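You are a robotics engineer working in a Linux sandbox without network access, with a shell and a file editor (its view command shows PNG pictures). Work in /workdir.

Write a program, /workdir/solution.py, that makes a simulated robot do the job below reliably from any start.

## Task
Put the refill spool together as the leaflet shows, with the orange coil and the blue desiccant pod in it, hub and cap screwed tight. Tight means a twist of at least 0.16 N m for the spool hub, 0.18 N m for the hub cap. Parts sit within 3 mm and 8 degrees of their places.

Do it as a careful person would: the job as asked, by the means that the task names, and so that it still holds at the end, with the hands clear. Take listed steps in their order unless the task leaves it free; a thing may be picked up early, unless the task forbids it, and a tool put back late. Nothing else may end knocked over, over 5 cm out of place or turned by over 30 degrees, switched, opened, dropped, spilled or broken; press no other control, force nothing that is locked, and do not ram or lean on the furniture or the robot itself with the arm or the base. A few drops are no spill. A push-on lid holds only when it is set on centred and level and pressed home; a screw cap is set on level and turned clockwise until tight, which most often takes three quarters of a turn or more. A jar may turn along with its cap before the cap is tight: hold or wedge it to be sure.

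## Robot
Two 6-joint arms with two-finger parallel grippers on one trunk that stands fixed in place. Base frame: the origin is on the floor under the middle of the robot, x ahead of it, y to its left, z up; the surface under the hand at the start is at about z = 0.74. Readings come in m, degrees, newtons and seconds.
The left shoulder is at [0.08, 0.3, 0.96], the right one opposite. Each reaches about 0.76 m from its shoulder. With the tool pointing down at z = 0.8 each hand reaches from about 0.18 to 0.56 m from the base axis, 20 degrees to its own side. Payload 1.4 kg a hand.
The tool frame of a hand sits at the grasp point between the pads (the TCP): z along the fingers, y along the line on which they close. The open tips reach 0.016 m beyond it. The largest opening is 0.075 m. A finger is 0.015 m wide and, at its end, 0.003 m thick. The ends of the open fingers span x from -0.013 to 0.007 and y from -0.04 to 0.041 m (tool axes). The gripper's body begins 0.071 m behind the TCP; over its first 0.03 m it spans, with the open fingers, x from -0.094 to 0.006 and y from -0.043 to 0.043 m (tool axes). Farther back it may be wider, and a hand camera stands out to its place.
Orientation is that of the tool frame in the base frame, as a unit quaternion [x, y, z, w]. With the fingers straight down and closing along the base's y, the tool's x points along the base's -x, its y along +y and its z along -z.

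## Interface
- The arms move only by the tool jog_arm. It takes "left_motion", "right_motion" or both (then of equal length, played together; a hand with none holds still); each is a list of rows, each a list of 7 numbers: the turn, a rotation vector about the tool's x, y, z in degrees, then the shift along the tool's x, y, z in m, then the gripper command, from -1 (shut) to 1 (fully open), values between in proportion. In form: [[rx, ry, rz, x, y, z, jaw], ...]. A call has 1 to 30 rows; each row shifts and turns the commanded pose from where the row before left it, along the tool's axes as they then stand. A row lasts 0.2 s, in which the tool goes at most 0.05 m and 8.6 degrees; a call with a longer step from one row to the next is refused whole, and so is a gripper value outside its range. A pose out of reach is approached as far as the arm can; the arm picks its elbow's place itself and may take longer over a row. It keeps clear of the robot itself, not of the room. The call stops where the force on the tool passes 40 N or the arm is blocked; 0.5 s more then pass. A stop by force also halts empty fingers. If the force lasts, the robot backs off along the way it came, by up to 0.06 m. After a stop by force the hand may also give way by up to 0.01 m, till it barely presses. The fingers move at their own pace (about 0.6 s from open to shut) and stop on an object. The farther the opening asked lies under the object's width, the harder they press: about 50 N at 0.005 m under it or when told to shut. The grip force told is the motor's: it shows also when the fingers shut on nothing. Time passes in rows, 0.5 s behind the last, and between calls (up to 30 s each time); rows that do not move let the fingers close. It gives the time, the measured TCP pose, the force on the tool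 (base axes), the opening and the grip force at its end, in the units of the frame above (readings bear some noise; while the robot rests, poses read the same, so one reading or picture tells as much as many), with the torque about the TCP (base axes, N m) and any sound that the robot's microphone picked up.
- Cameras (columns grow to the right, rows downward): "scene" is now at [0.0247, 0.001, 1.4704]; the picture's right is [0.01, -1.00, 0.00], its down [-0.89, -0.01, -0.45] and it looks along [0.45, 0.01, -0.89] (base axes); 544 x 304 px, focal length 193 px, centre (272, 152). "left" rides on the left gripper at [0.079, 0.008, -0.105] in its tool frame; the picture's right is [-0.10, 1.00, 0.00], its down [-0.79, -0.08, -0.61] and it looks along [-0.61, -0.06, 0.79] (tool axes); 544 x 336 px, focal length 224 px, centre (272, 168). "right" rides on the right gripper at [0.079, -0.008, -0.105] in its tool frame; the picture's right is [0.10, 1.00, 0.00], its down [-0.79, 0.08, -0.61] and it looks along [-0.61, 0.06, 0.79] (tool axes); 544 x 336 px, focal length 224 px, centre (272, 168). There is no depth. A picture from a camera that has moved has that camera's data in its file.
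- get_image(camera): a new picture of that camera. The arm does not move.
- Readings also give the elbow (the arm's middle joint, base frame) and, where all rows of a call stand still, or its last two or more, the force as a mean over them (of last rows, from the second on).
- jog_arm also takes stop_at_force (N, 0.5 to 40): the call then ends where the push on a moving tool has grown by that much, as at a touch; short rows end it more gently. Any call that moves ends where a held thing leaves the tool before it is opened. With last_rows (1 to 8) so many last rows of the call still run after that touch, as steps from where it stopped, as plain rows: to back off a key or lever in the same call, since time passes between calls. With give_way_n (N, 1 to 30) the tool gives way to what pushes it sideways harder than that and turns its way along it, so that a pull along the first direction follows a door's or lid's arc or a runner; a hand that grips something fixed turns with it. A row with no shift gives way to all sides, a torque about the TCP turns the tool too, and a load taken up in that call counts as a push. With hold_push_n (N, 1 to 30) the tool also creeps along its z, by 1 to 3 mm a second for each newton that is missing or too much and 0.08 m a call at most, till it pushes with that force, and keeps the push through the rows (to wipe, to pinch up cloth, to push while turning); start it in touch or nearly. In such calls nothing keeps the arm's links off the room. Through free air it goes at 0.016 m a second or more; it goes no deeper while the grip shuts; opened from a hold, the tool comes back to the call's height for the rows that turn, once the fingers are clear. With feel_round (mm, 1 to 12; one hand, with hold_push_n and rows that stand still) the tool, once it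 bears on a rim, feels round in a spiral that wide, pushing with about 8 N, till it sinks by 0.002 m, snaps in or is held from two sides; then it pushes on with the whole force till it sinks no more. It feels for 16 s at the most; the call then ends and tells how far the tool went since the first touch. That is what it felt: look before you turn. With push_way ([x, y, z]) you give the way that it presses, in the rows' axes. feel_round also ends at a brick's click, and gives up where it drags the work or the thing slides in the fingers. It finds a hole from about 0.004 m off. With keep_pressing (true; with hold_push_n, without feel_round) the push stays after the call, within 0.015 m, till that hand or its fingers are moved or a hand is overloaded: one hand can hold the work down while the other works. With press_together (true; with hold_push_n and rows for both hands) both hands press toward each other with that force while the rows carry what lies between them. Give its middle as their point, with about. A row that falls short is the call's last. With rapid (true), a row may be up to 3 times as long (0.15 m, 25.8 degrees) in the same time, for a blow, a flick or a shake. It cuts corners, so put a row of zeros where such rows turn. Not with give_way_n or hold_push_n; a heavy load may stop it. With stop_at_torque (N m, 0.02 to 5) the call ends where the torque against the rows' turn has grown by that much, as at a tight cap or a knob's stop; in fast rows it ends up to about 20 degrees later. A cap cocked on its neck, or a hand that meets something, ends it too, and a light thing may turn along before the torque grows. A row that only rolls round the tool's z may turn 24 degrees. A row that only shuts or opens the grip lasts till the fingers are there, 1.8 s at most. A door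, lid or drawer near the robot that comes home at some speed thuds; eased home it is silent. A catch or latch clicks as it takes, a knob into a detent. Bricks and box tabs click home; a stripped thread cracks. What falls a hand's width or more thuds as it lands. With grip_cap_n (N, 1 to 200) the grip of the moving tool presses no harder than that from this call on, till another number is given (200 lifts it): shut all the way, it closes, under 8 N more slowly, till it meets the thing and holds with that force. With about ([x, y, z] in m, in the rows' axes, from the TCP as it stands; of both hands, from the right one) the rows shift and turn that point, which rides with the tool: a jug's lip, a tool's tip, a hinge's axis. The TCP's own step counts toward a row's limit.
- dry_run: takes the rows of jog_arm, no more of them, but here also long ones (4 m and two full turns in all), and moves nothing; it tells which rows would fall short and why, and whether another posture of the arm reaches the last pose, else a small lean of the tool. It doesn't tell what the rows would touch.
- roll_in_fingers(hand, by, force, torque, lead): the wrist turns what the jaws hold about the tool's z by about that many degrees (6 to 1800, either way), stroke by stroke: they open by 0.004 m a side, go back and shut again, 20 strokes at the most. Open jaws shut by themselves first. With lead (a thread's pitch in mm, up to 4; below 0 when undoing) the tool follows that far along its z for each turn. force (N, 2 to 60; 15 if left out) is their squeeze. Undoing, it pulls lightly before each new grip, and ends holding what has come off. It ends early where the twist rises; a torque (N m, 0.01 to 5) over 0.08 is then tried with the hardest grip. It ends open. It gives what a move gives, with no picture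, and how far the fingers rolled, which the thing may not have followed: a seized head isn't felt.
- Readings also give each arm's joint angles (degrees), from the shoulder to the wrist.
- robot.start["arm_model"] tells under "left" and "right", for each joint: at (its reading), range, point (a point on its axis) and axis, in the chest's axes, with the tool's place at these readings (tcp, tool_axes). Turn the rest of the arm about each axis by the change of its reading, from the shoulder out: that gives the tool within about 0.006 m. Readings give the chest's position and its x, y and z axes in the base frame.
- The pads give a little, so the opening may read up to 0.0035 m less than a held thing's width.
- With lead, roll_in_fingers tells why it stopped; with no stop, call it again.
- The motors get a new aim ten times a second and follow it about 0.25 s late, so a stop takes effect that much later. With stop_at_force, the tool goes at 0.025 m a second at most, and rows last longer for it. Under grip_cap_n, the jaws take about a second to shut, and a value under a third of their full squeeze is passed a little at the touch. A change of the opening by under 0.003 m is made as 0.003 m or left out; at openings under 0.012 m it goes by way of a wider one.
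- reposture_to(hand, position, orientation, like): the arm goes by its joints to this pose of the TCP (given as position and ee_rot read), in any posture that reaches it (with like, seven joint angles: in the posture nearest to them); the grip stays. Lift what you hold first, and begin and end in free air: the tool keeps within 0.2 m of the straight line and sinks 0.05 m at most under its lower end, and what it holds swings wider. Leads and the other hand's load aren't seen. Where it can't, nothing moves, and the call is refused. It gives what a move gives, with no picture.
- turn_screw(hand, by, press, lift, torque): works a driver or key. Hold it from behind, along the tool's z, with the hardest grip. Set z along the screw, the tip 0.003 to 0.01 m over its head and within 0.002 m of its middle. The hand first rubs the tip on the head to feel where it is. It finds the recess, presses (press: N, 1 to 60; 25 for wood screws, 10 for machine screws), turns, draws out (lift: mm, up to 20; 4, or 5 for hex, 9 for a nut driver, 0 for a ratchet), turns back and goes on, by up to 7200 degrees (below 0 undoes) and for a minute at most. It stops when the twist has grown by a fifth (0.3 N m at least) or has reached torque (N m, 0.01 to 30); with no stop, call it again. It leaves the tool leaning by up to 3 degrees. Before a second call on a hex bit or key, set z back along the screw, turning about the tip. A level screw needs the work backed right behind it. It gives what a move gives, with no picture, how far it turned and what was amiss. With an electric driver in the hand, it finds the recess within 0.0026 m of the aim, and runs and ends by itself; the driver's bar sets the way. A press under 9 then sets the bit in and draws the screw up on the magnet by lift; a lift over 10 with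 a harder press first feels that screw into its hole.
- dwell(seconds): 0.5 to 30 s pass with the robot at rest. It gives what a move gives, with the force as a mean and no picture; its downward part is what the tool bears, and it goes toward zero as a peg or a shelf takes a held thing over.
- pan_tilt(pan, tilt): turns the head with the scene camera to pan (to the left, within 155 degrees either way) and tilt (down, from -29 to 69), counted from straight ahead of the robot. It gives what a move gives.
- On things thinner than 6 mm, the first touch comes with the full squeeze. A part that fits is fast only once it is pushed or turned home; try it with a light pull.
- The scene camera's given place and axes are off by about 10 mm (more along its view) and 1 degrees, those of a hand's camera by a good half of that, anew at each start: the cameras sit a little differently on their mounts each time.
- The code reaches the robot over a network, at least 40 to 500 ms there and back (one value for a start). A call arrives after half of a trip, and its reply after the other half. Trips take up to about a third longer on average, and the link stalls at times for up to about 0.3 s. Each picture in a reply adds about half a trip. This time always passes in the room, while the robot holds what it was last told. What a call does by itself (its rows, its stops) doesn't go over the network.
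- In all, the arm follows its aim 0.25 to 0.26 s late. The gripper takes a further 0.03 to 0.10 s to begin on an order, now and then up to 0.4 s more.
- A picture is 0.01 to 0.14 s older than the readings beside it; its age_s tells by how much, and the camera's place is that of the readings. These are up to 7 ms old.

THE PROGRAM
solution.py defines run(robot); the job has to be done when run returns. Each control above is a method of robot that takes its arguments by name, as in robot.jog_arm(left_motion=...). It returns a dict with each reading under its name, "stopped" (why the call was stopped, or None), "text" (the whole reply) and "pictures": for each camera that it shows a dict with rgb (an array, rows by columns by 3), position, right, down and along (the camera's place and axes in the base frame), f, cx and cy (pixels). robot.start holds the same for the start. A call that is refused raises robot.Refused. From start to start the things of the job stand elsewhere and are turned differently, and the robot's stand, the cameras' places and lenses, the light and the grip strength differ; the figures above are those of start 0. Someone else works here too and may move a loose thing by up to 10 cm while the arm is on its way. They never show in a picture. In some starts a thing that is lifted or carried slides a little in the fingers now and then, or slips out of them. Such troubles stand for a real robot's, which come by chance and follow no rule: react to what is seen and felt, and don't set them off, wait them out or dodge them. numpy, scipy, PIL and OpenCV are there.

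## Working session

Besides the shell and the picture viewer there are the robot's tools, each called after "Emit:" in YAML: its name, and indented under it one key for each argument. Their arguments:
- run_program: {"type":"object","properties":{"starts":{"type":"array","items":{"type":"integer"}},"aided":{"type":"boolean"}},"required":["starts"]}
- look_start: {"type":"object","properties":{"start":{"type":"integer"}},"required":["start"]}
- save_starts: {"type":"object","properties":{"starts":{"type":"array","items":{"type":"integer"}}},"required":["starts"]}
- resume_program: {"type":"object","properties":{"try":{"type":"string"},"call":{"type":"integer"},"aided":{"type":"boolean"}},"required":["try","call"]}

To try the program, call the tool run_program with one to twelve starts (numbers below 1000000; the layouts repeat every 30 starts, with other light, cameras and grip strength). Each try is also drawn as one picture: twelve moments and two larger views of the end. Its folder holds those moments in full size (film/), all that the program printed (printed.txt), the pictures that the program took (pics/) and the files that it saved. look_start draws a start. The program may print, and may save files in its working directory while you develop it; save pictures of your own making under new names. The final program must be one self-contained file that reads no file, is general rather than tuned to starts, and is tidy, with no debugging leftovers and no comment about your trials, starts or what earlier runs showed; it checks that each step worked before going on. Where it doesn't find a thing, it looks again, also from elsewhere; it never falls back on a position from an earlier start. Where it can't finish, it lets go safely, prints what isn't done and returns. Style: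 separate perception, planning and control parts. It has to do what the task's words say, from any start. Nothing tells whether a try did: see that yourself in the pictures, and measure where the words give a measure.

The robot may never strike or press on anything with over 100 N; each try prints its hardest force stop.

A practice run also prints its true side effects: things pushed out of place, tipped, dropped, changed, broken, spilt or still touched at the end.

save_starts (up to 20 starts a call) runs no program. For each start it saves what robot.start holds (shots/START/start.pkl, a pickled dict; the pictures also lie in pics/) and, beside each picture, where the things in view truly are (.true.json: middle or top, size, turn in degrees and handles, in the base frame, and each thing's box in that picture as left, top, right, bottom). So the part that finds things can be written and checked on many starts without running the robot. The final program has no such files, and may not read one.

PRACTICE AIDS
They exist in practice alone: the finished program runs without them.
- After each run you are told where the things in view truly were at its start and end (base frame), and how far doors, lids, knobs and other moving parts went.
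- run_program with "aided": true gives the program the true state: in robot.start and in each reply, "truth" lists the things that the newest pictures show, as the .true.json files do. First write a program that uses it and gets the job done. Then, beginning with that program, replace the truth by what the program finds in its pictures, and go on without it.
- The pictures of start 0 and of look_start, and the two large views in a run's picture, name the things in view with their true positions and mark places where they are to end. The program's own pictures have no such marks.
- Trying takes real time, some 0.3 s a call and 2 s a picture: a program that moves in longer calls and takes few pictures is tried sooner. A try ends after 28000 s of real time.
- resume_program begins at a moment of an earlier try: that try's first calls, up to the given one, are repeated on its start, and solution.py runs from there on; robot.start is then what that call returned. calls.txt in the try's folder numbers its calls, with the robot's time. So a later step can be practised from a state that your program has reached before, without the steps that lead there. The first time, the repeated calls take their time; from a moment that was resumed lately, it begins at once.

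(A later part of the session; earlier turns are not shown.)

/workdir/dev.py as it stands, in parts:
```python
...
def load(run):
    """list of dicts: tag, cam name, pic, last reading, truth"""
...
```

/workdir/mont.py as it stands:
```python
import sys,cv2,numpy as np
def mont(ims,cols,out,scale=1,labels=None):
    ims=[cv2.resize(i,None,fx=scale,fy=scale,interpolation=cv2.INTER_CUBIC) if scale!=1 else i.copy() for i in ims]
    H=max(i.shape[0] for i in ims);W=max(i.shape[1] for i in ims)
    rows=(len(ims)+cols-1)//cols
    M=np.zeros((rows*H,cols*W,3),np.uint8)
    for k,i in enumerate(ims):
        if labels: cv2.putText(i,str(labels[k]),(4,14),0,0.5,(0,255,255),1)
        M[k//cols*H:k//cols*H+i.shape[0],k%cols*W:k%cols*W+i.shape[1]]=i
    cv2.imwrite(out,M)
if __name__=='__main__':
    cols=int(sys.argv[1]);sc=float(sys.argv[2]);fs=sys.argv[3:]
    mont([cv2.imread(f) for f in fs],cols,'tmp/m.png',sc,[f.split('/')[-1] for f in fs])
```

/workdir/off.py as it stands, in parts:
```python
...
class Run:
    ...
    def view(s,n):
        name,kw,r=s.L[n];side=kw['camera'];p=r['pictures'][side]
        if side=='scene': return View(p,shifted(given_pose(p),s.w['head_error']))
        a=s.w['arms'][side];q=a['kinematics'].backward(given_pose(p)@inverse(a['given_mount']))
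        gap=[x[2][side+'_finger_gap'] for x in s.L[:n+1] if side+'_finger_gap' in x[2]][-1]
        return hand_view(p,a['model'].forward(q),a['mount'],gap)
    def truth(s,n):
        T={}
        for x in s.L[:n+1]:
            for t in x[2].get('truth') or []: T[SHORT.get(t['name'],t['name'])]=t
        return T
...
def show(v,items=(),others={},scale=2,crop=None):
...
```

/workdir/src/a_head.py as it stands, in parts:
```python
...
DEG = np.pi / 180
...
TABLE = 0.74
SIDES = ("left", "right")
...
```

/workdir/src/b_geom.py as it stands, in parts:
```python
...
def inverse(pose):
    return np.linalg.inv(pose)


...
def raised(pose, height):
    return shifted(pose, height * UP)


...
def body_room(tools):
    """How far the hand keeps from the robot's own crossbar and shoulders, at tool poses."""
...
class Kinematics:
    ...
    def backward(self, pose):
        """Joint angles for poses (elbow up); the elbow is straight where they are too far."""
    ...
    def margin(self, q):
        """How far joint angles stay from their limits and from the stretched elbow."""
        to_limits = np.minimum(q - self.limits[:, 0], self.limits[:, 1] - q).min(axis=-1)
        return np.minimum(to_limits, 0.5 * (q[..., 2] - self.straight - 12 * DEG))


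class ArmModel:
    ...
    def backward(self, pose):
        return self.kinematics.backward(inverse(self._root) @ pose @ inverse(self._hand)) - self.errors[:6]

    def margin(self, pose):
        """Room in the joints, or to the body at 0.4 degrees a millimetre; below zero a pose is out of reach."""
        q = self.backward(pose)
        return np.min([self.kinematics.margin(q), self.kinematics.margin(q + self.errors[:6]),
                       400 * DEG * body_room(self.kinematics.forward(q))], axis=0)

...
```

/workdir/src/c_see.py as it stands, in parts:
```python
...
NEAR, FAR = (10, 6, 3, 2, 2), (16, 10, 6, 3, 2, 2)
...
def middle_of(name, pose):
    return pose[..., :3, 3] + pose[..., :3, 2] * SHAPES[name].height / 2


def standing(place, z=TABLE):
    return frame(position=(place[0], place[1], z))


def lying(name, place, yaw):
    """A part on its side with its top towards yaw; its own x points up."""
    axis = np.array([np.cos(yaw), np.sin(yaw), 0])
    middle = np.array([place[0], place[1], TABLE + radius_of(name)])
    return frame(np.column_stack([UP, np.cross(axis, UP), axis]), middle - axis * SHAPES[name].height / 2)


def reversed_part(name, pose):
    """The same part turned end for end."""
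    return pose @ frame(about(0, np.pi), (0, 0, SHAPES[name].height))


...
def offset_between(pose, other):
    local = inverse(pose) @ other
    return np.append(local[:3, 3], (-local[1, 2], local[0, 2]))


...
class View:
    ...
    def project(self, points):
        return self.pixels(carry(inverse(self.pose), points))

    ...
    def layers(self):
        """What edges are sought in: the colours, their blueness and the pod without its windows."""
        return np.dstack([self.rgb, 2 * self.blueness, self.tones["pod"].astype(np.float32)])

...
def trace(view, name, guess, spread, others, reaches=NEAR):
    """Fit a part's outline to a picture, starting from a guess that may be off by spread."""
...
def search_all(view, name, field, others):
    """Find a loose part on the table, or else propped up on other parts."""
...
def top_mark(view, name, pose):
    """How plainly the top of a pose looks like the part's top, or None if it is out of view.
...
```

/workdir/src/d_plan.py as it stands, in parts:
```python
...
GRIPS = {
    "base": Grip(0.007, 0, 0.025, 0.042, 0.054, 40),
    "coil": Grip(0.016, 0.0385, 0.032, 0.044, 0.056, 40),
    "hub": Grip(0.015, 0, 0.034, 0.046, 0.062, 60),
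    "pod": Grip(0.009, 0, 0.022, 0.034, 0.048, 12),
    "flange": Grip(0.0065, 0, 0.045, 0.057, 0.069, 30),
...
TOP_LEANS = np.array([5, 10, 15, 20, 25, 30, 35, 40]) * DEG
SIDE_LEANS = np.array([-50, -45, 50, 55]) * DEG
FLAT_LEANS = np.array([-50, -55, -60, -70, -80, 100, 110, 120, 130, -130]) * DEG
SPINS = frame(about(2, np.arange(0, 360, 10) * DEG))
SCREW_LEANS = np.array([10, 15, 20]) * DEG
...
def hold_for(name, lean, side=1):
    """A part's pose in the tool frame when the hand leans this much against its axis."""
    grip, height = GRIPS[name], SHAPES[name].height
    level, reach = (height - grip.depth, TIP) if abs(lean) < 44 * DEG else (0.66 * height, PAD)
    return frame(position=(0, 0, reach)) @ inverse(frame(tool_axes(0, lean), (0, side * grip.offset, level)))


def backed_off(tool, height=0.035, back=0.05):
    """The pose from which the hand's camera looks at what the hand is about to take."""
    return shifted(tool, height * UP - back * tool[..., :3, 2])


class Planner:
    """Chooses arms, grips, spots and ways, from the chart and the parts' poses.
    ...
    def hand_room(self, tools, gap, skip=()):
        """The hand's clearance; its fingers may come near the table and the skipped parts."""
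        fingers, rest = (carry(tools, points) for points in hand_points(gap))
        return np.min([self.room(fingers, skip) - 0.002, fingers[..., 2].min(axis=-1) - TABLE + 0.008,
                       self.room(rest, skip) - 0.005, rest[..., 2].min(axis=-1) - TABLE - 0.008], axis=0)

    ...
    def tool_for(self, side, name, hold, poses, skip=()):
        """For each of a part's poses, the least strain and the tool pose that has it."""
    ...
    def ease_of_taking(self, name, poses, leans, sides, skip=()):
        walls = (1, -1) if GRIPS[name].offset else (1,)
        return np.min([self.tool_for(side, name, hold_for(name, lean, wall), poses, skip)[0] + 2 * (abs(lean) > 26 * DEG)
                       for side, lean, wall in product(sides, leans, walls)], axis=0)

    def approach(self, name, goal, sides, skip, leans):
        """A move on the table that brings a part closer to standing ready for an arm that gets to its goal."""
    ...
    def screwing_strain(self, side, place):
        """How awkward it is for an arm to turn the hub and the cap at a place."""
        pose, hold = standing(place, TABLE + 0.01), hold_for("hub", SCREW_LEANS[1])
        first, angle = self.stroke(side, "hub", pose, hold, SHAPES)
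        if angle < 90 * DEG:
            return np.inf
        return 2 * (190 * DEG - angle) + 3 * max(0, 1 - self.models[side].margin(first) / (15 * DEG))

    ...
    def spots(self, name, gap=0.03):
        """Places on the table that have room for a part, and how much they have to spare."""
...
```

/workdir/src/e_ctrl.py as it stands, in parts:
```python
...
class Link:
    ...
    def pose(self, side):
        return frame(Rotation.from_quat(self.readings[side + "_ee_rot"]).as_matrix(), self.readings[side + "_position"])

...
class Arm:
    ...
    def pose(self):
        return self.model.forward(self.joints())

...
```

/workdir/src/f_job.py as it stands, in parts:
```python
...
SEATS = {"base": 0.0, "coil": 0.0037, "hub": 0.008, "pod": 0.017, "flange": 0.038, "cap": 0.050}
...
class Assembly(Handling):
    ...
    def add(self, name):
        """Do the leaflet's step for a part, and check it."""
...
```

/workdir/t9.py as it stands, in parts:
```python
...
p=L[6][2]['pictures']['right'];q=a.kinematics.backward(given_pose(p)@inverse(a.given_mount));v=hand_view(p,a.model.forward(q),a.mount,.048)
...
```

```bash
cd /workdir && cat lg.py; python3 lg.py 040_start37 280 303 160 | cut -c1-330
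```

```text
import pickle,sys,numpy as np
np.set_printoptions(precision=3,suppress=True,linewidth=200)
L=pickle.load(open('runs/%s/log.pkl'%sys.argv[1],'rb'))
for n in range(int(sys.argv[2]),int(sys.argv[3])+1):
    name,kw,r=L[n]
    side=next((s for s in('left','right') if s+'_motion' in kw),None)
    if side:
        rows=np.array(kw[side+'_motion'])
        print(n,side,len(rows),'sum',rows.sum(0)[:6],'pos',np.array(r[side+'_position']),'q',r[side+'_joint angles'],'F',r[side+'_contact_force'],'gap',r[side+'_finger_gap'],r['stopped'])
        if len(sys.argv)>4: print('   ',r['text'][:int(sys.argv[4])].replace('\n',' | '))
    else: print(n,name,kw)
280 right 4 sum [-0.013 -0.    -0.036  0.     0.    -0.   ] pos [ 0.437 -0.19   0.795] q [16.6, 29.6, 0.0, 111.6, 18.5, 91.9, 4.9] F [-0.6, -0.3, 0.0] gap 0.048 None
    time: 626.1 | left_position: [0.2429, 0.5187, 0.9591] | left_ee_rot: [-0.361, 0.933, 0.016, -0.007] | left_contact_force: [0.1, -0.2, 0.1] | left_wrist_torque: [0.04, -
281 right 2 sum [ 0. -0.  0.  0. -0. -0.] pos [ 0.437 -0.189  0.795] q [16.6, 29.6, 0.0, 111.6, 18.5, 91.9, 4.9] F [0.3, 0.5, 0.7] gap 0.0278 None
    time: 628.9 | left_position: [0.2429, 0.5187, 0.9591] | left_ee_rot: [-0.361, 0.933, 0.016, -0.007] | left_contact_force: [-0.9, -0.4, -0.7] | left_mean force: [0.12, -
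282 right 8 sum [-0.263 -0.164  0.026 -0.013  0.    -0.029] pos [ 0.437 -0.189  0.825] q [16.7, 26.1, 0.0, 109.2, 24.5, 91.9, 4.9] F [-1.2, -0.3, -0.9] gap 0.0278 None
    time: 631.4 | left_position: [0.2429, 0.5187, 0.9591] | left_ee_rot: [-0.361, 0.933, 0.016, -0.007] | left_contact_force: [0.3, 0.0, 0.6] | left_wrist_torque: [0.02, -0
283 get_image {'camera': 'right'}
284 reposture_to {'hand': 'right', 'position': [0.4371, -0.1889, 0.825], 'orientation': [-0.098, 0.979, 0.017, 0.176], 'like': [16.7, 26.1, 0.0, 109.2, 24.5, 91.9, 4.9]}
285 right 24 sum [ -5.579  21.158 -19.089  -0.089   0.092   0.011] pos [ 0.482 -0.082  0.854] q [27.7, 70.1, 0.0, 23.5, 85.9, 90.1, -3.3] F [4.4, 0.9, 7.1] gap 0.0282 None
    time: 639.1 | left_position: [0.2429, 0.5186, 0.9591] | left_ee_rot: [-0.361, 0.933, 0.016, -0.007] | left_contact_force: [0.2, 0.2, 0.3] | left_wrist_torque: [0.01, -0
286 get_image {'camera': 'right'}
287 right 19 sum [15.794  0.111 -2.13  -0.002  0.008  0.006] pos [ 0.478 -0.07   0.853] q [33.9, 73.3, 0.0, 18.7, 88.1, 104.5, 0.1] F [-1.7, -0.1, 4.2] gap 0.0278 None
    time: 644.6 | left_position: [0.2429, 0.5186, 0.9591] | left_ee_rot: [-0.361, 0.933, 0.016, -0.007] | left_contact_force: [0.0, 0.3, -0.1] | left_wrist_torque: [-0.01, 
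288 right 4 sum [ 0.001  0.004 -0.11  -0.001  0.001  0.004] pos [ 0.472 -0.074  0.847] q [33.8, 73.9, 0.0, 19.4, 89.0, 104.7, 0.1] F [-0.6, 1.0, 5.2] gap 0.0278 None
    time: 646.3 | left_position: [0.2429, 0.5186, 0.9591] | left_ee_rot: [-0.361, 0.933, 0.016, -0.007] | left_contact_force: [1.2, -0.5, 0.3] | left_wrist_torque: [-0.03, 
289 right 4 sum [ 0.001 -0.005 -0.027  0.     0.    -0.   ] pos [ 0.472 -0.075  0.83 ] q [33.9, 73.8, 0.0, 23.6, 85.8, 105.1, 0.1] F [-5.8, -4.1, 0.0] gap 0.0278 None
    time: 648.0 | left_position: [0.2429, 0.5186, 0.9591] | left_ee_rot: [-0.361, 0.933, 0.016, -0.007] | left_contact_force: [-0.6, -0.3, 0.5] | left_wrist_torque: [0.01, 
290 right 4 sum [ 0.029 -0.007 -0.07   0.     0.    -0.   ] pos [ 0.477 -0.071  0.832] q [33.9, 74.6, 0.0, 21.3, 85.9, 105.1, 0.1] F [-5.1, -3.5, 1.4] gap 0.0278 None
    time: 649.8 | left_position: [0.2429, 0.5186, 0.9591] | left_ee_rot: [-0.361, 0.933, 0.016, -0.007] | left_contact_force: [0.6, -0.8, -0.1] | left_wrist_torque: [0.01, 
291 right 4 sum [-0.048  0.007  0.017  0.    -0.    -0.   ] pos [ 0.478 -0.071  0.834] q [33.9, 74.5, 0.0, 20.8, 85.9, 105.1, 0.1] F [-2.3, -1.6, 0.6] gap 0.0278 None
    time: 651.5 | left_position: [0.2429, 0.5186, 0.9591] | left_ee_rot: [-0.361, 0.933, 0.016, -0.007] | left_contact_force: [-0.2, -0.4, 0.2] | left_wrist_torque: [0.01, 
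292 right 4 sum [ 0.035 -0.002  0.091  0.001 -0.    -0.   ] pos [ 0.479 -0.071  0.836] q [33.9, 74.1, 0.0, 21.2, 85.5, 105.1, 0.1] F [-5.1, -2.7, 0.9] gap 0.0278 None
    time: 653.2 | left_position: [0.2428, 0.5186, 0.9591] | left_ee_rot: [-0.361, 0.933, 0.016, -0.007] | left_contact_force: [-0.2, -0.6, 0.2] | left_wrist_torque: [0.01, 
293 right 4 sum [-0.083  0.002  0.099 -0.     0.    -0.   ] pos [ 0.476 -0.073  0.828] q [33.9, 74.3, 0.0, 22.9, 85.0, 105.4, 0.1] F [-5.2, -3.3, -1.1] gap 0.0278 None
    time: 655.0 | left_position: [0.2428, 0.5186, 0.9591] | left_ee_rot: [-0.361, 0.933, 0.016, -0.007] | left_contact_force: [-0.7, 0.4, 0.2] | left_wrist_torque: [0.0, -0
294 right 30 sum [ 0.065 -0.005 -0.018  0.001  0.001  0.003] pos [ 0.479 -0.071  0.83 ] q [33.9, 75.4, 0.0, 20.0, 86.1, 105.4, 0.1] F [-5.4, -2.6, 0.8] gap 0.0278 None
    time: 661.9 | left_position: [0.2428, 0.5186, 0.9591] | left_ee_rot: [-0.361, 0.933, 0.016, -0.008] | left_contact_force: [0.2, 0.7, 0.9] | left_wrist_torque: [0.02, -0
295 right 4 sum [-0.002  0.    -0.105  0.    -0.    -0.   ] pos [ 0.474 -0.075  0.823] q [33.9, 75.3, 0.0, 22.3, 85.6, 105.5, 0.1] F [3.5, 2.1, 2.5] gap 0.0282 None
    time: 663.7 | left_position: [0.2428, 0.5186, 0.9591] | left_ee_rot: [-0.361, 0.933, 0.016, -0.008] | left_contact_force: [0.1, -0.7, 0.8] | left_wrist_torque: [0.04, -
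296 right 4 sum [-0.001  0.    -0.043  0.    -0.    -0.   ] pos [ 0.476 -0.073  0.822] q [33.9, 75.2, 0.0, 22.5, 84.8, 105.3, 0.1] F [0.3, 0.5, 0.1] gap 0.0278 None
    time: 665.8 | left_position: [0.2428, 0.5186, 0.9591] | left_ee_rot: [-0.361, 0.933, 0.016, -0.008] | left_contact_force: [-0.1, -0.2, -0.2] | left_wrist_torque: [0.03,
297 right 30 sum [ 0.164  0.24   0.15   0.004  0.01  -0.006] pos [ 0.474 -0.068  0.821] q [34.7, 76.4, 0.0, 20.3, 85.9, 105.8, 0.9] F [-2.2, -1.5, -0.6] gap 0.0278 None
    time: 672.7 | left_position: [0.2428, 0.5186, 0.9591] | left_ee_rot: [-0.361, 0.933, 0.016, -0.008] | left_contact_force: [0.0, 0.2, -0.3] | left_wrist_torque: [0.0, -0
298 right 13 sum [-0.001 -0.24  -0.002 -0.001  0.     0.003] pos [ 0.475 -0.065  0.826] q [34.8, 76.3, 0.0, 19.2, 86.4, 105.8, 1.3] F [-4.4, -1.9, 0.8] gap 0.0278 None
    time: 676.3 | left_position: [0.2428, 0.5186, 0.9591] | left_ee_rot: [-0.361, 0.933, 0.016, -0.008] | left_contact_force: [0.2, 0.1, 0.1] | left_wrist_torque: [0.04, -0
299 right 24 sum [-15.84   -0.283   2.635  -0.001  -0.012   0.009] pos [ 0.483 -0.075  0.815] q [28.3, 77.6, 0.0, 17.6, 85.8, 89.8, -3.1] F [0.5, 1.2, -0.9] gap 0.0278 None
    time: 682.1 | left_position: [0.2428, 0.5186, 0.9591] | left_ee_rot: [-0.361, 0.933, 0.016, -0.008] | left_contact_force: [0.6, -0.6, -0.6] | left_wrist_torque: [0.0, -
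300 right 29 sum [-0.043 -0.003 -0.019  0.002 -0.003  0.003] pos [ 0.479 -0.078  0.806] q [28.1, 75.4, 0.0, 24.4, 82.3, 89.7, -3.1] F [-6.3, -2.8, -2.6] gap 0.0278 None
    time: 688.9 | left_position: [0.2428, 0.5186, 0.9591] | left_ee_rot: [-0.361, 0.933, 0.016, -0.008] | left_contact_force: [0.0, 0.5, 0.3] | left_wrist_torque: [0.02, -0
301 right 18 sum [ 0.57  -9.69  -0.115 -0.034 -0.002 -0.007] pos [ 0.507 -0.063  0.813] q [28.1, 71.7, 0.0, 28.8, 73.1, 89.7, -3.2] F [3.6, 0.9, -1.1] gap 0.0278 None
    time: 693.5 | left_position: [0.2428, 0.5186, 0.9591] | left_ee_rot: [-0.361, 0.933, 0.016, -0.008] | left_contact_force: [0.1, -0.6, 0.3] | left_wrist_torque: [0.01, 0
302 right 2 sum [ 0.003  2.526  0.128  0.009 -0.001  0.008] pos [ 0.508 -0.063  0.82 ] q [28.1, 71.8, 0.0, 27.1, 74.3, 89.7, -3.2] F [-6.9, -3.5, -0.2] gap 0.0278 None
    time: 694.9 | left_position: [0.2427, 0.5186, 0.9591] | left_ee_rot: [-0.361, 0.933, 0.016, -0.008] | left_contact_force: [0.9, 0.0, -0.2] | left_wrist_torque: [-0.02, 
303 right 2 sum [ 0.  0. -0.  0.  0. -0.] pos [ 0.508 -0.062  0.82 ] q [28.1, 71.8, 0.0, 27.1, 74.3, 89.7, -3.2] F [-0.2, -0.3, 0.1] gap 0.0477 None
    time: 696.8 | left_position: [0.2427, 0.5186, 0.9591] | left_ee_rot: [-0.361, 0.933, 0.016, -0.008] | left_contact_force: [0.1, 0.1, 0.6] | left_mean force: [-0.09, -0.
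```

```bash
cd /workdir && ls runs/040_start37 | grep -E "^v(28|29|30)"; python3 mont.py 2 0.7 runs/040_start37/v283_hold_pod.jpg runs/040_start37/v286_sight_coil.jpg runs/040_start37/v278_sight_pod.jpg runs/040_start37/v305_sight_hub.jpg
```

```text
v283_hold_pod.jpg
v286_sight_base.jpg
v286_sight_coil.jpg
v286_sight_hub.jpg
v305_sight_hub.jpg
v308_sight_base.jpg
v308_sight_coil.jpg
v308_sight_hub.jpg
```

View /workdir/tmp/m.png

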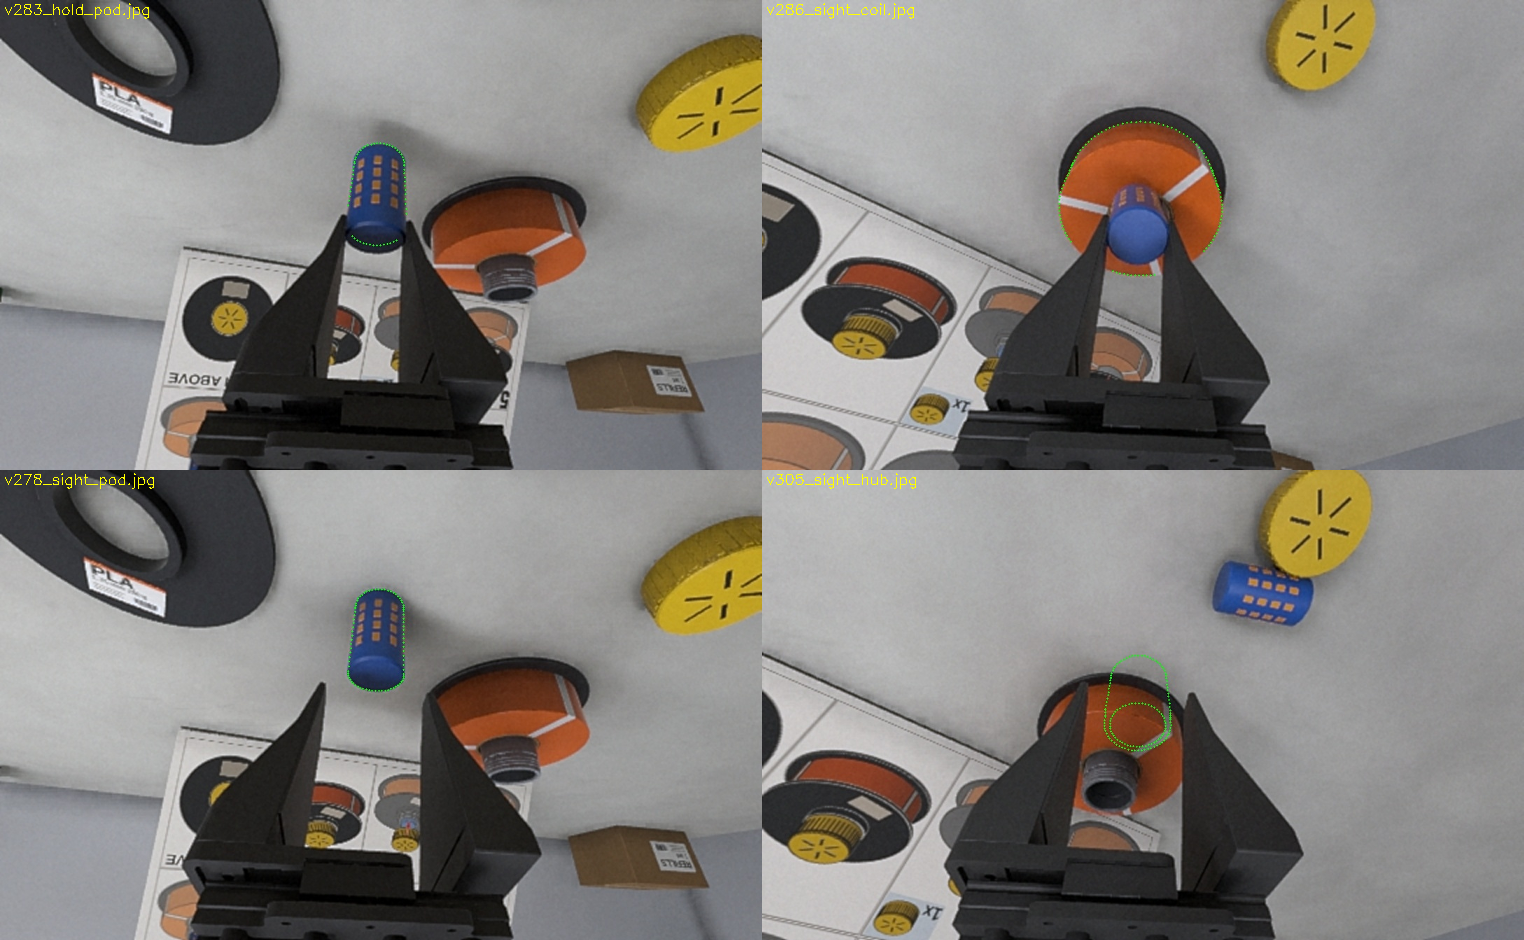

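```bash
cd /workdir && cat > t21.py <<'E'
from off import *
def why(d,dump,name,pose,stackat=None):
    R=Run(d,dump);w=R.w;poses=dict(w['poses']);poses[name]=pose
    if stackat is not None:
        for n in w['stack']: poses[n]=standing(stackat,TABLE+SEATS[n])
    P=Planner({s:a['model'] for s,a in w['arms'].items()},w['chart'],poses)
    print({k:v[:3,3].round(3) for k,v in poses.items()})
    for side in SIDES:
        m=P.models[side]
        for lean in np.arange(-130,131,10):
            if abs(lean)<50: continue
            tools=pose@SPINS@inverse(hold_for(name,lean*DEG))
            ok=(abs(tools[:,2,1])<.1)&(tools[:,2,2]<-.4)
            for t in tools[ok]:
                q=m.backward(t)
                print(side,lean,'q',(q/DEG).round(),'kin',round(m.kinematics.margin(q)/DEG),'body',[round(1000*body_room(x)) for x in (t,raised(t,.08),backed_off(t))],'marg',[round(m.margin(x)/DEG) for x in (t,raised(t,.08),backed_off(t))],'room',round(1000*P.hand_room(t,GRIPS[name].opening,(name,))))
    return P
if __name__=='__main__':
    for yaw in (-14,166):
        print('yaw',yaw);why('040_start19','coil','hub',lying('hub',(.284,.093),yaw*DEG))
E
ulimit -v 3000000; timeout 200 python3 t21.py | cut -c1-170 | awk '!/kin -/' ; python3 - <<'E'
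from off import *
R=Run('040_start19','coil');print(R.truth(119)['hub']);print(R.w['arms']['left']['kinematics'].limits/DEG)
E
```

```text
yaw -14
{'hub': array([0.26, 0.1 , 0.76]), 'cap': array([0.37, 0.05, 0.74]), 'pod': array([ 0.35, -0.16,  0.74]), 'flange': array([ 0.47, -0.26,  0.74]), 'base': array([ 0.46, -0
left 50 q [-35.  68. -23. -11. -13.  14.] kin 9 body [85, 91, 123] marg [5, -5, -13] room -1
left 60 q [-36.  58.  -9. -24. -10.  17.] kin 22 body [62, 93, 117] marg [19, 7, 2] room 9
left 70 q [-37.  48.   3. -37.  -7.  20.] kin 34 body [40, 86, 97] marg [11, 18, 15] room 17
left 80 q [-39.  40.  15. -50.  -4.  23.] kin 40 body [19, 64, 72] marg [4, 21, 25] room 18
left 90 q [-41.  32.  26. -62.   0.  25.] kin 45 body [3, 42, 47] marg [-2, 14, 15] room 18
left 100 q [-43.  25.  36. -74.   5.  27.] kin 49 body [-17, 20, 22] marg [-10, 5, 7] room 18
left 110 q [-46.  20.  46. -87.  11.  29.] kin 39 body [-25, -3, -2] marg [-10, -3, -2] room 17
left 120 q [ -50.   17.   55. -101.   17.   30.] kin 30 body [-25, -25, -25] marg [-10, -10, -10] room 17
left 130 q [ -54.   16.   63. -116.   24.   31.] kin 22 body [-25, -25, -25] marg [-10, -10, -10] room 17
right -130 q [ 76.  58.  -5. -51. -39.  91.] kin 27 body [-25, -23, -25] marg [-10, -5, -10] room 11
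right -120 q [ 73.  54.  -4. -50. -29.  94.] kin 24 body [-25, -21, -25] marg [-10, -4, -10] room 17
right -110 q [ 70.  52.  -4. -48. -19.  97.] kin 21 body [-25, -11, -13] marg [-10, -1, -4] room 17
right -100 q [ 67.  51.  -6. -44.  -9. 100.] kin 18 body [-10, 10, 10] marg [0, 7, 6] room 18
right -90 q [ 63.  51. -10. -40.   1. 104.] kin 14 body [4, 31, 35] marg [5, 14, 14] room 18
right -80 q [ 60.  53. -14. -34.  11. 108.] kin 10 body [18, 51, 59] marg [10, 10, 9] room 18
right -70 q [ 56.  57. -21. -27.  20. 112.] kin 6 body [35, 71, 84] marg [6, 6, 3] room 17
right -60 q [ 53.  62. -30. -17.  29. 118.] kin 0 body [54, 90, 107] marg [0, 0, -4] room 17
right 70 q [ 47.  72. -44. -16.  18. -58.] kin 10 body [40, 86, 97] marg [10, 0, -8] room 17
right 80 q [ 50.  64. -31. -26.  10. -62.] kin 16 body [19, 64, 72] marg [11, 10, 8] room 18
right 90 q [ 53.  58. -23. -33.   1. -66.] kin 21 body [3, 42, 47] marg [4, 17, 16] room 18
right 100 q [ 56.  54. -16. -39.  -9. -69.] kin 24 body [-17, 20, 22] marg [-3, 10, 11] room 18
right 110 q [ 60.  51. -11. -44. -18. -72.] kin 27 body [-25, -3, -2] marg [-10, 1, 0] room 17
right 120 q [ 64.  50.  -7. -48. -28. -75.] kin 29 body [-25, -25, -25] marg [-10, -8, -10] room 17
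right 130 q [ 67.  50.  -4. -51. -39. -78.] kin 30 body [-25, -25, -25] marg [-10, -9, -10] room 17
yaw 166
{'hub': array([0.31, 0.09, 0.76]), 'cap': array([0.37, 0.05, 0.74]), 'pod': array([ 0.35, -0.16,  0.74]), 'flange': array([ 0.47, -0.26,  0.74]), 'base': array([ 0.46, -0
left -130 q [-36.  65. -15. -15. -13.  15.] kin 13 body [69, 75, 106] marg [10, -1, -8] room -5
left -120 q [-37.  55.  -3. -28. -11.  18.] kin 26 body [46, 76, 100] marg [13, 10, 6] room 14
left -110 q [-38.  46.   9. -40.  -8.  21.] kin 36 body [23, 77, 87] marg [5, 20, 18] room 17
left -100 q [-40.  37.  20. -52.  -4.  24.] kin 42 body [3, 57, 64] marg [-2, 19, 22] room 18
left -90 q [-42.  30.  30. -64.   0.  26.] kin 47 body [-14, 37, 42] marg [-9, 12, 14] room 18
left -80 q [-45.  23.  40. -75.   5.  29.] kin 45 body [-25, 17, 22] marg [-10, 5, 6] room 18
left -70 q [-48.  18.  49. -88.  11.  31.] kin 36 body [-25, -4, -2] marg [-10, -3, -2] room 17
left -60 q [ -52.   15.   58. -101.   18.   32.] kin 27 body [-25, -25, -25] marg [-10, -10, -10] room 17
left -50 q [ -56.   14.   65. -116.   26.   34.] kin 20 body [-25, -25, -25] marg [-10, -10, -10] room 17
right -120 q [ 47.  79. -54.  -8.  27. -56.] kin 5 body [46, 76, 100] marg [5, -8, -15] room 14
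right -110 q [ 49.  69. -37. -20.  19. -60.] kin 13 body [23, 77, 87] marg [13, 5, 0] room 17
right -100 q [ 52.  62. -27. -28.  10. -64.] kin 19 body [3, 57, 64] marg [4, 13, 11] room 18
right -90 q [ 55.  57. -19. -35.   1. -68.] kin 22 body [-14, 37, 42] marg [-2, 17, 18] room 18
right -80 q [ 59.  53. -14. -40.  -9. -71.] kin 25 body [-25, 17, 22] marg [-8, 9, 10] room 18
right -70 q [ 62.  51.  -9. -44. -19. -74.] kin 28 body [-25, -4, -2] marg [-10, -1, 0] room 17
right -60 q [ 66.  50.  -6. -47. -29. -77.] kin 29 body [-25, -25, -25] marg [-10, -10, -10] room 17
right -50 q [ 70.  50.  -5. -49. -39. -81.] kin 30 body [-25, -25, -25] marg [-10, -10, -10] room 17
right 50 q [ 78.  59.  -6. -49. -39.  88.] kin 29 body [-25, -25, -25] marg [-10, -10, -10] room 11
right 60 q [ 76.  55.  -4. -48. -29.  92.] kin 26 body [-25, -25, -25] marg [-10, -10, -10] room 17
right 70 q [ 73.  52.  -4. -47. -19.  95.] kin 23 body [-25, -14, -13] marg [-10, -5, -4] room 17
right 80 q [ 69.  51.  -6. -44.  -9.  98.] kin 20 body [-24, 5, 9] marg [-6, 4, 5] room 18
right 90 q [ 65.  51.  -8. -40.   1. 102.] kin 16 body [-13, 24, 29] marg [-2, 12, 14] room 18
right 100 q [ 62.  52. -12. -35.  11. 106.] kin 12 body [2, 43, 50] marg [4, 12, 11] room 18
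right 110 q [ 58.  55. -18. -29.  20. 110.] kin 8 body [18, 61, 72] marg [8, 8, 6] room 17
right 120 q [ 55.  60. -26. -20.  29. 116.] kin 2 body [37, 76, 94] marg [2, 2, -1] room 17
{'name': 'spool hub', 'centre': [0.285, 0.094, 0.76], 'size': [0.041, 0.041, 0.054], 'yaw': -14.0, 'tilt': 90, 'foot_top_z': [0.74, 0.781]}
[[-148.    173.  ]
 [ -88.    118.  ]
 [ -68.23   85.  ]
 [-178.     -2.  ]
 [ -88.     88.  ]
 [-118.    118.  ]]
```

```bash
cd /workdir && cat > t22.py <<'E'
from off import *
import time
def planner(d,dump,name,pose,stackat=None):
    R=Run(d,dump);w=R.w;poses=dict(w['poses']);poses[name]=pose
    if stackat is not None:
        for n in w['stack']: poses[n]=standing(stackat,TABLE+SEATS[n])
    return Planner({s:a['model'] for s,a in w['arms'].items()},w['chart'],poses),w
def test(P,w,name):
    goal=standing(P.poses['base'][:2,3],TABLE+SEATS[name]);leans=SCREW_LEANS if name=='hub' else TOP_LEANS
    st={s:P.screwing_strain(s,goal[:2,3]) for s in SIDES}
    sides=[s for s in SIDES if st[s]<=max(4,min(st.values()))] if name=='hub' else SIDES
    t=time.time();p=P.approach(name,goal,sides,w['stack'],leans)
    print(' strain',st,'sides',sides,[P.ease_of_taking(name,goal[None],leans,[s],w['stack']) for s in SIDES],len(P.spots(name)[0]),'->',p and (round(p.cost,1),p.side,round(p.lean/DEG),p.target[:3,3],p.target[:3,2]),'%.1fs'%(time.time()-t))
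    for side in SIDES:
        print('  ',side,[(round(l/DEG),round(float(c),1)) for l in np.r_[FLAT_LEANS] for c in P.tool_for(side,name,hold_for(name,l),P.poses[name][None])[0] if c<99])
if __name__=='__main__':
  for yaw in (-14,166):
    print('hub yaw',yaw);test(*planner('040_start19','coil','hub',lying('hub',(.284,.093),yaw*DEG)),'hub')
  for yaw in (26,206):
    print('pod yaw',yaw);test(*planner('040_start37','hub','pod',lying('pod',(.408,-.0435),yaw*DEG),(.570,-.043)),'pod')
E
ulimit -v 3000000; timeout 300 python3 t22.py | cut -c1-260
```

```text
hub yaw -14
 strain {'left': np.float64(2.7020970345025015), 'right': np.float64(0.0010715791082631654)} sides ['left', 'right'] [array([0.01]), array([0.01])] 163 -> None 0.2s
   left []
   right [(-70, 2.9), (-80, 1.4)]
hub yaw 166
 strain {'left': np.float64(2.7020970345025015), 'right': np.float64(0.0010715791082631654)} sides ['left', 'right'] [array([0.01]), array([0.01])] 163 -> None 0.2s
   left []
   right [(100, 2.7), (110, 2.4)]
pod yaw 26
 strain {'left': inf, 'right': inf} sides ('left', 'right') [array([2.05]), array([2.04])] 147 -> (np.float64(7.6), 'right', 100, array([0.38, 0.06, 0.75]), array([-0.5 ,  0.87,  0.  ])) 0.5s
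   left [(-80, 3.6), (100, 0.4), (110, 0.5), (120, 0.6), (130, 0.9)]
   right [(100, 0.1), (110, 0.1), (120, 0.1), (130, 0.3)]
pod yaw 206
 strain {'left': inf, 'right': inf} sides ('left', 'right') [array([2.05]), array([2.04])] 147 -> (np.float64(9.3), 'right', -80, array([0.38, 0.1 , 0.75]), array([-0.5 , -0.87,  0.  ])) 0.5s
   left [(-55, 3.3), (-60, 3.2), (-70, 3.1), (-80, 2.9)]
   right [(-55, 2.7), (-60, 2.6), (-70, 2.6), (-80, 2.5)]
```

```bash
cd /workdir && cat > t23.py <<'E'
from t22 import *
R=Run('040_start37','hub');v=R.view(350);w=R.w
s=search_all(v,'pod',w['chart'].field,w['poses']);print(s.pose.round(3),s.support)
for p in (s.pose,reversed_part('pod',s.pose)):
    print(top_mark(v,'pod',p));P,w=planner('040_start37','hub','pod',p,(.570,-.043));test(P,w,'pod')
print({k:v[:3,3].round(3) for k,v in P.poses.items()})
P,w=planner('040_start19','coil','hub',lying('hub',(.284,.093),166*DEG))
places,spare=P.spots('hub');goal=P.poses['base']
crowding = 2 * np.maximum(0, 1 - spare / 0.04) + 2 * np.linalg.norm(places - goal[:2, 3], axis=1)
ease=P.ease_of_taking('hub',np.array([standing(p) for p in places]),SCREW_LEANS[1::2],SIDES)
best=np.argsort(crowding+np.minimum(ease,9))[:20]
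T=np.array([lying('hub',places[i],y) for i in best for y in np.arange(0,360,30)*DEG])
e=P.ease_of_taking('hub',T,SIDE_LEANS,SIDES).reshape(20,12);c=P.tool_for('right','hub',hold_for('hub',110*DEG),T)[0].reshape(20,12)
for i,b in enumerate(best): print(places[b],''.join('%d'%min(x,9) if x<99 else '.' for x in e[i]),''.join('%d'%min(x,9) if x<99 else '.' for x in c[i]))
E
ulimit -v 3000000; timeout 300 python3 t23.py | cut -c1-260
```

```text
[[-0.    0.9  -0.43  0.42]
 [ 0.    0.43  0.9  -0.07]
 [ 1.    0.   -0.    0.76]
 [ 0.    0.    0.    1.  ]] 0.9722222222222222
116.221504
 strain {'left': inf, 'right': inf} sides ('left', 'right') [array([2.05]), array([2.04])] 147 -> None 0.6s
   left []
   right []
1739.1903
 strain {'left': inf, 'right': inf} sides ('left', 'right') [array([2.05]), array([2.04])] 147 -> None 0.6s
   left []
   right []
{'cap': array([ 0.37, -0.05,  0.74]), 'base': array([ 0.57, -0.04,  0.74]), 'flange': array([ 0.42, -0.32,  0.74]), 'pod': array([ 0.4 , -0.02,  0.76]), 'coil': array([ 0.57, -0.04,  0.74]), 'hub': array([ 0.57, -0.04,  0.75])}
[0.46 0.16] ..3222274... ............
[0.49 0.16] ...2222..... ............
[0.49 0.2 ] ...222222... ............
[0.43 0.2 ] ..22222245.. ............
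[0.46 0.2 ] ..42222224.. ............
[0.4 0.2] ..22224244.. ............
[0.37 0.2 ] ..222..424.. ............
[0.52 0.2 ] ...222222... ............
[0.46 0.24] ...2222222.. ............
[0.43 0.24] ..32222222.. ............
[0.49 0.24] ...2222224.. ............
[0.4  0.24] ..22224322.. ............
[0.52 0.24] ...222222... ............
[0.37 0.24] ..222..4224. ............
[0.55 0.24] ...222222... ............
[0.43 0.16] ..2222224... ............
[0.46 0.28] ...2222222.. ............
[0.49 0.28] ...2222222.. ............
[0.43 0.28] ...2222222.. ............
[0.52 0.28] ...2222224.. ............
```

```bash
cd /workdir && cat > t24.py <<'E'
import pickle,glob,sys,numpy as np,gc
SHORT={'spool base':'base','filament coil':'coil','desiccant pod':'pod','top flange':'flange','spool hub':'hub','hub cap':'cap'}
for d in sorted(glob.glob('runs/'+sys.argv[1])):
    try: L=pickle.load(open(d+'/log.pkl','rb'))
    except Exception as e: continue
    last={};ev=[];touched=set();P={}
    for n,(name,kw,r) in enumerate(L):
        for s in('left','right'):
            if s+'_position' in r: P[s]=np.array(r[s+'_position'])
        for k,c in last.items():
            if any(np.linalg.norm(p-c)<0.075 and p[2]<0.805 for p in P.values()): touched.add(k)
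        for t in r.get('truth') or []:
            k=SHORT.get(t['name'],t['name']);c=np.array(t['centre'])
            if k in last and k not in touched and np.linalg.norm(c-last[k])>0.015: ev.append('%s@%d %s->%s'%(k,n,last[k][:2],c[:2]))
            last[k]=c
    print(d[5:],ev[:3]);del L;gc.collect()
E
ulimit -v 3500000; timeout 500 python3 t24.py '03[569]*'; timeout 300 python3 t24.py '040*'
```

```text
035_start0 ['pod@297 [ 0.542 -0.04 ]->[ 0.544 -0.042]', 'pod@299 [ 0.544 -0.042]->[0.406 0.244]', 'pod@307 [0.408 0.246]->[0.41  0.245]']
035_start10 []
035_start11 []
035_start12 ['hub@92 [0.368 0.245]->[0.343 0.179]']
035_start2 []
035_start3 []
035_start4 []
035_start9 []
036_start13 ['coil@69 [0.511 0.032]->[0.575 0.031]']
036_start14 []
036_start15 []
036_start16 ['pod@32 [0.385 0.029]->[ 0.342 -0.041]']
036_start17 []
036_start18 []
036_start19 []
036_start20 []
036_start25 ['pod@257 [ 0.439 -0.302]->[ 0.511 -0.372]']
036_start28 ['hub@78 [0.531 0.233]->[0.518 0.163]']
039_start17 []
039_start19 ['hub@116 [0.285 0.094]->[0.314 0.02 ]']
039_start20 []
039_start21 []
039_start22 []
039_start23 []
039_start28 []
039_start6 ['pod@295 [ 0.561 -0.015]->[ 0.557 -0.013]', 'pod@298 [ 0.557 -0.013]->[0.369 0.041]', 'pod@311 [0.37  0.037]->[0.368 0.038]']
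040_start19 []
040_start24 []
040_start26 []
040_start27 []
040_start29 []
040_start31 []
040_start35 []
040_start37 []
040_start38 ['pod@292 [ 0.375 -0.15 ]->[ 0.416 -0.202]']
040_start43 []
040_start44 ['pod@306 [ 0.425 -0.058]->[ 0.387 -0.016]']
040_start49 []
```

```bash
cd /workdir && cat > t25.py <<'E'
from off import *
R=Run('040_start37','hub');v=R.view(283);a=R.w['arms']['right']
g=v.pose@inverse(a['mount'])@hold_for('pod',20*DEG)
ims=[]
for scale,re in((1,NEAR),(4,FAR)):
    s=trace(v,'pod',g,scale*np.array([0.002,0.0007,0.001,DEG,2*DEG]),{},re);print(s.support,s.count,offset_between(g,s.pose)*[1e3,1e3,1e3,57,57])
    ims.append(show(v,[('pod',s.pose)],scale=6,crop=330))
ims.append(show(v,[('pod',g)],scale=6,crop=330))
c=v.project(middle_of('pod',g)[None])[0].astype(int)
print(np.c_[v.rgb[c[1]+15:c[1]+42:2,c[0]],v.layers[c[1]+15:c[1]+42:2,c[0],3:]])
cv2.imwrite('tmp/m.png',cv2.resize(np.hstack(ims),None,fx=.7,fy=.7))
E
ulimit -v 3000000; timeout 100 python3 t25.py
```

```text
0.7538461538461538 49 [-2.   -0.06  0.02 -0.17  0.09]
0.8571428571428571 54 [  3.11   0.19  -3.67   0.41 -11.42]
[[ 0.3   0.41  0.68  0.72  1.  ]
 [ 0.31  0.4   0.66  0.68  1.  ]
 [ 0.18  0.25  0.44  0.7   1.  ]
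 [ 0.19  0.25  0.43  0.65  1.  ]
 [ 0.22  0.27  0.43  0.56  1.  ]
 [ 0.19  0.21  0.32  0.45  1.  ]
 [ 0.18  0.18  0.27  0.35  1.  ]
 [ 0.19  0.21  0.28  0.3   1.  ]
 [ 0.2   0.22  0.29  0.29  0.  ]
 [ 0.18  0.2   0.27  0.3   0.  ]
 [ 0.19  0.2   0.26  0.25  0.  ]
 [ 0.31  0.3   0.33  0.07  0.  ]
 [ 1.05  1.06  1.07  0.01  0.  ]
 [ 1.01  1.01  0.99 -0.01  0.  ]]
```

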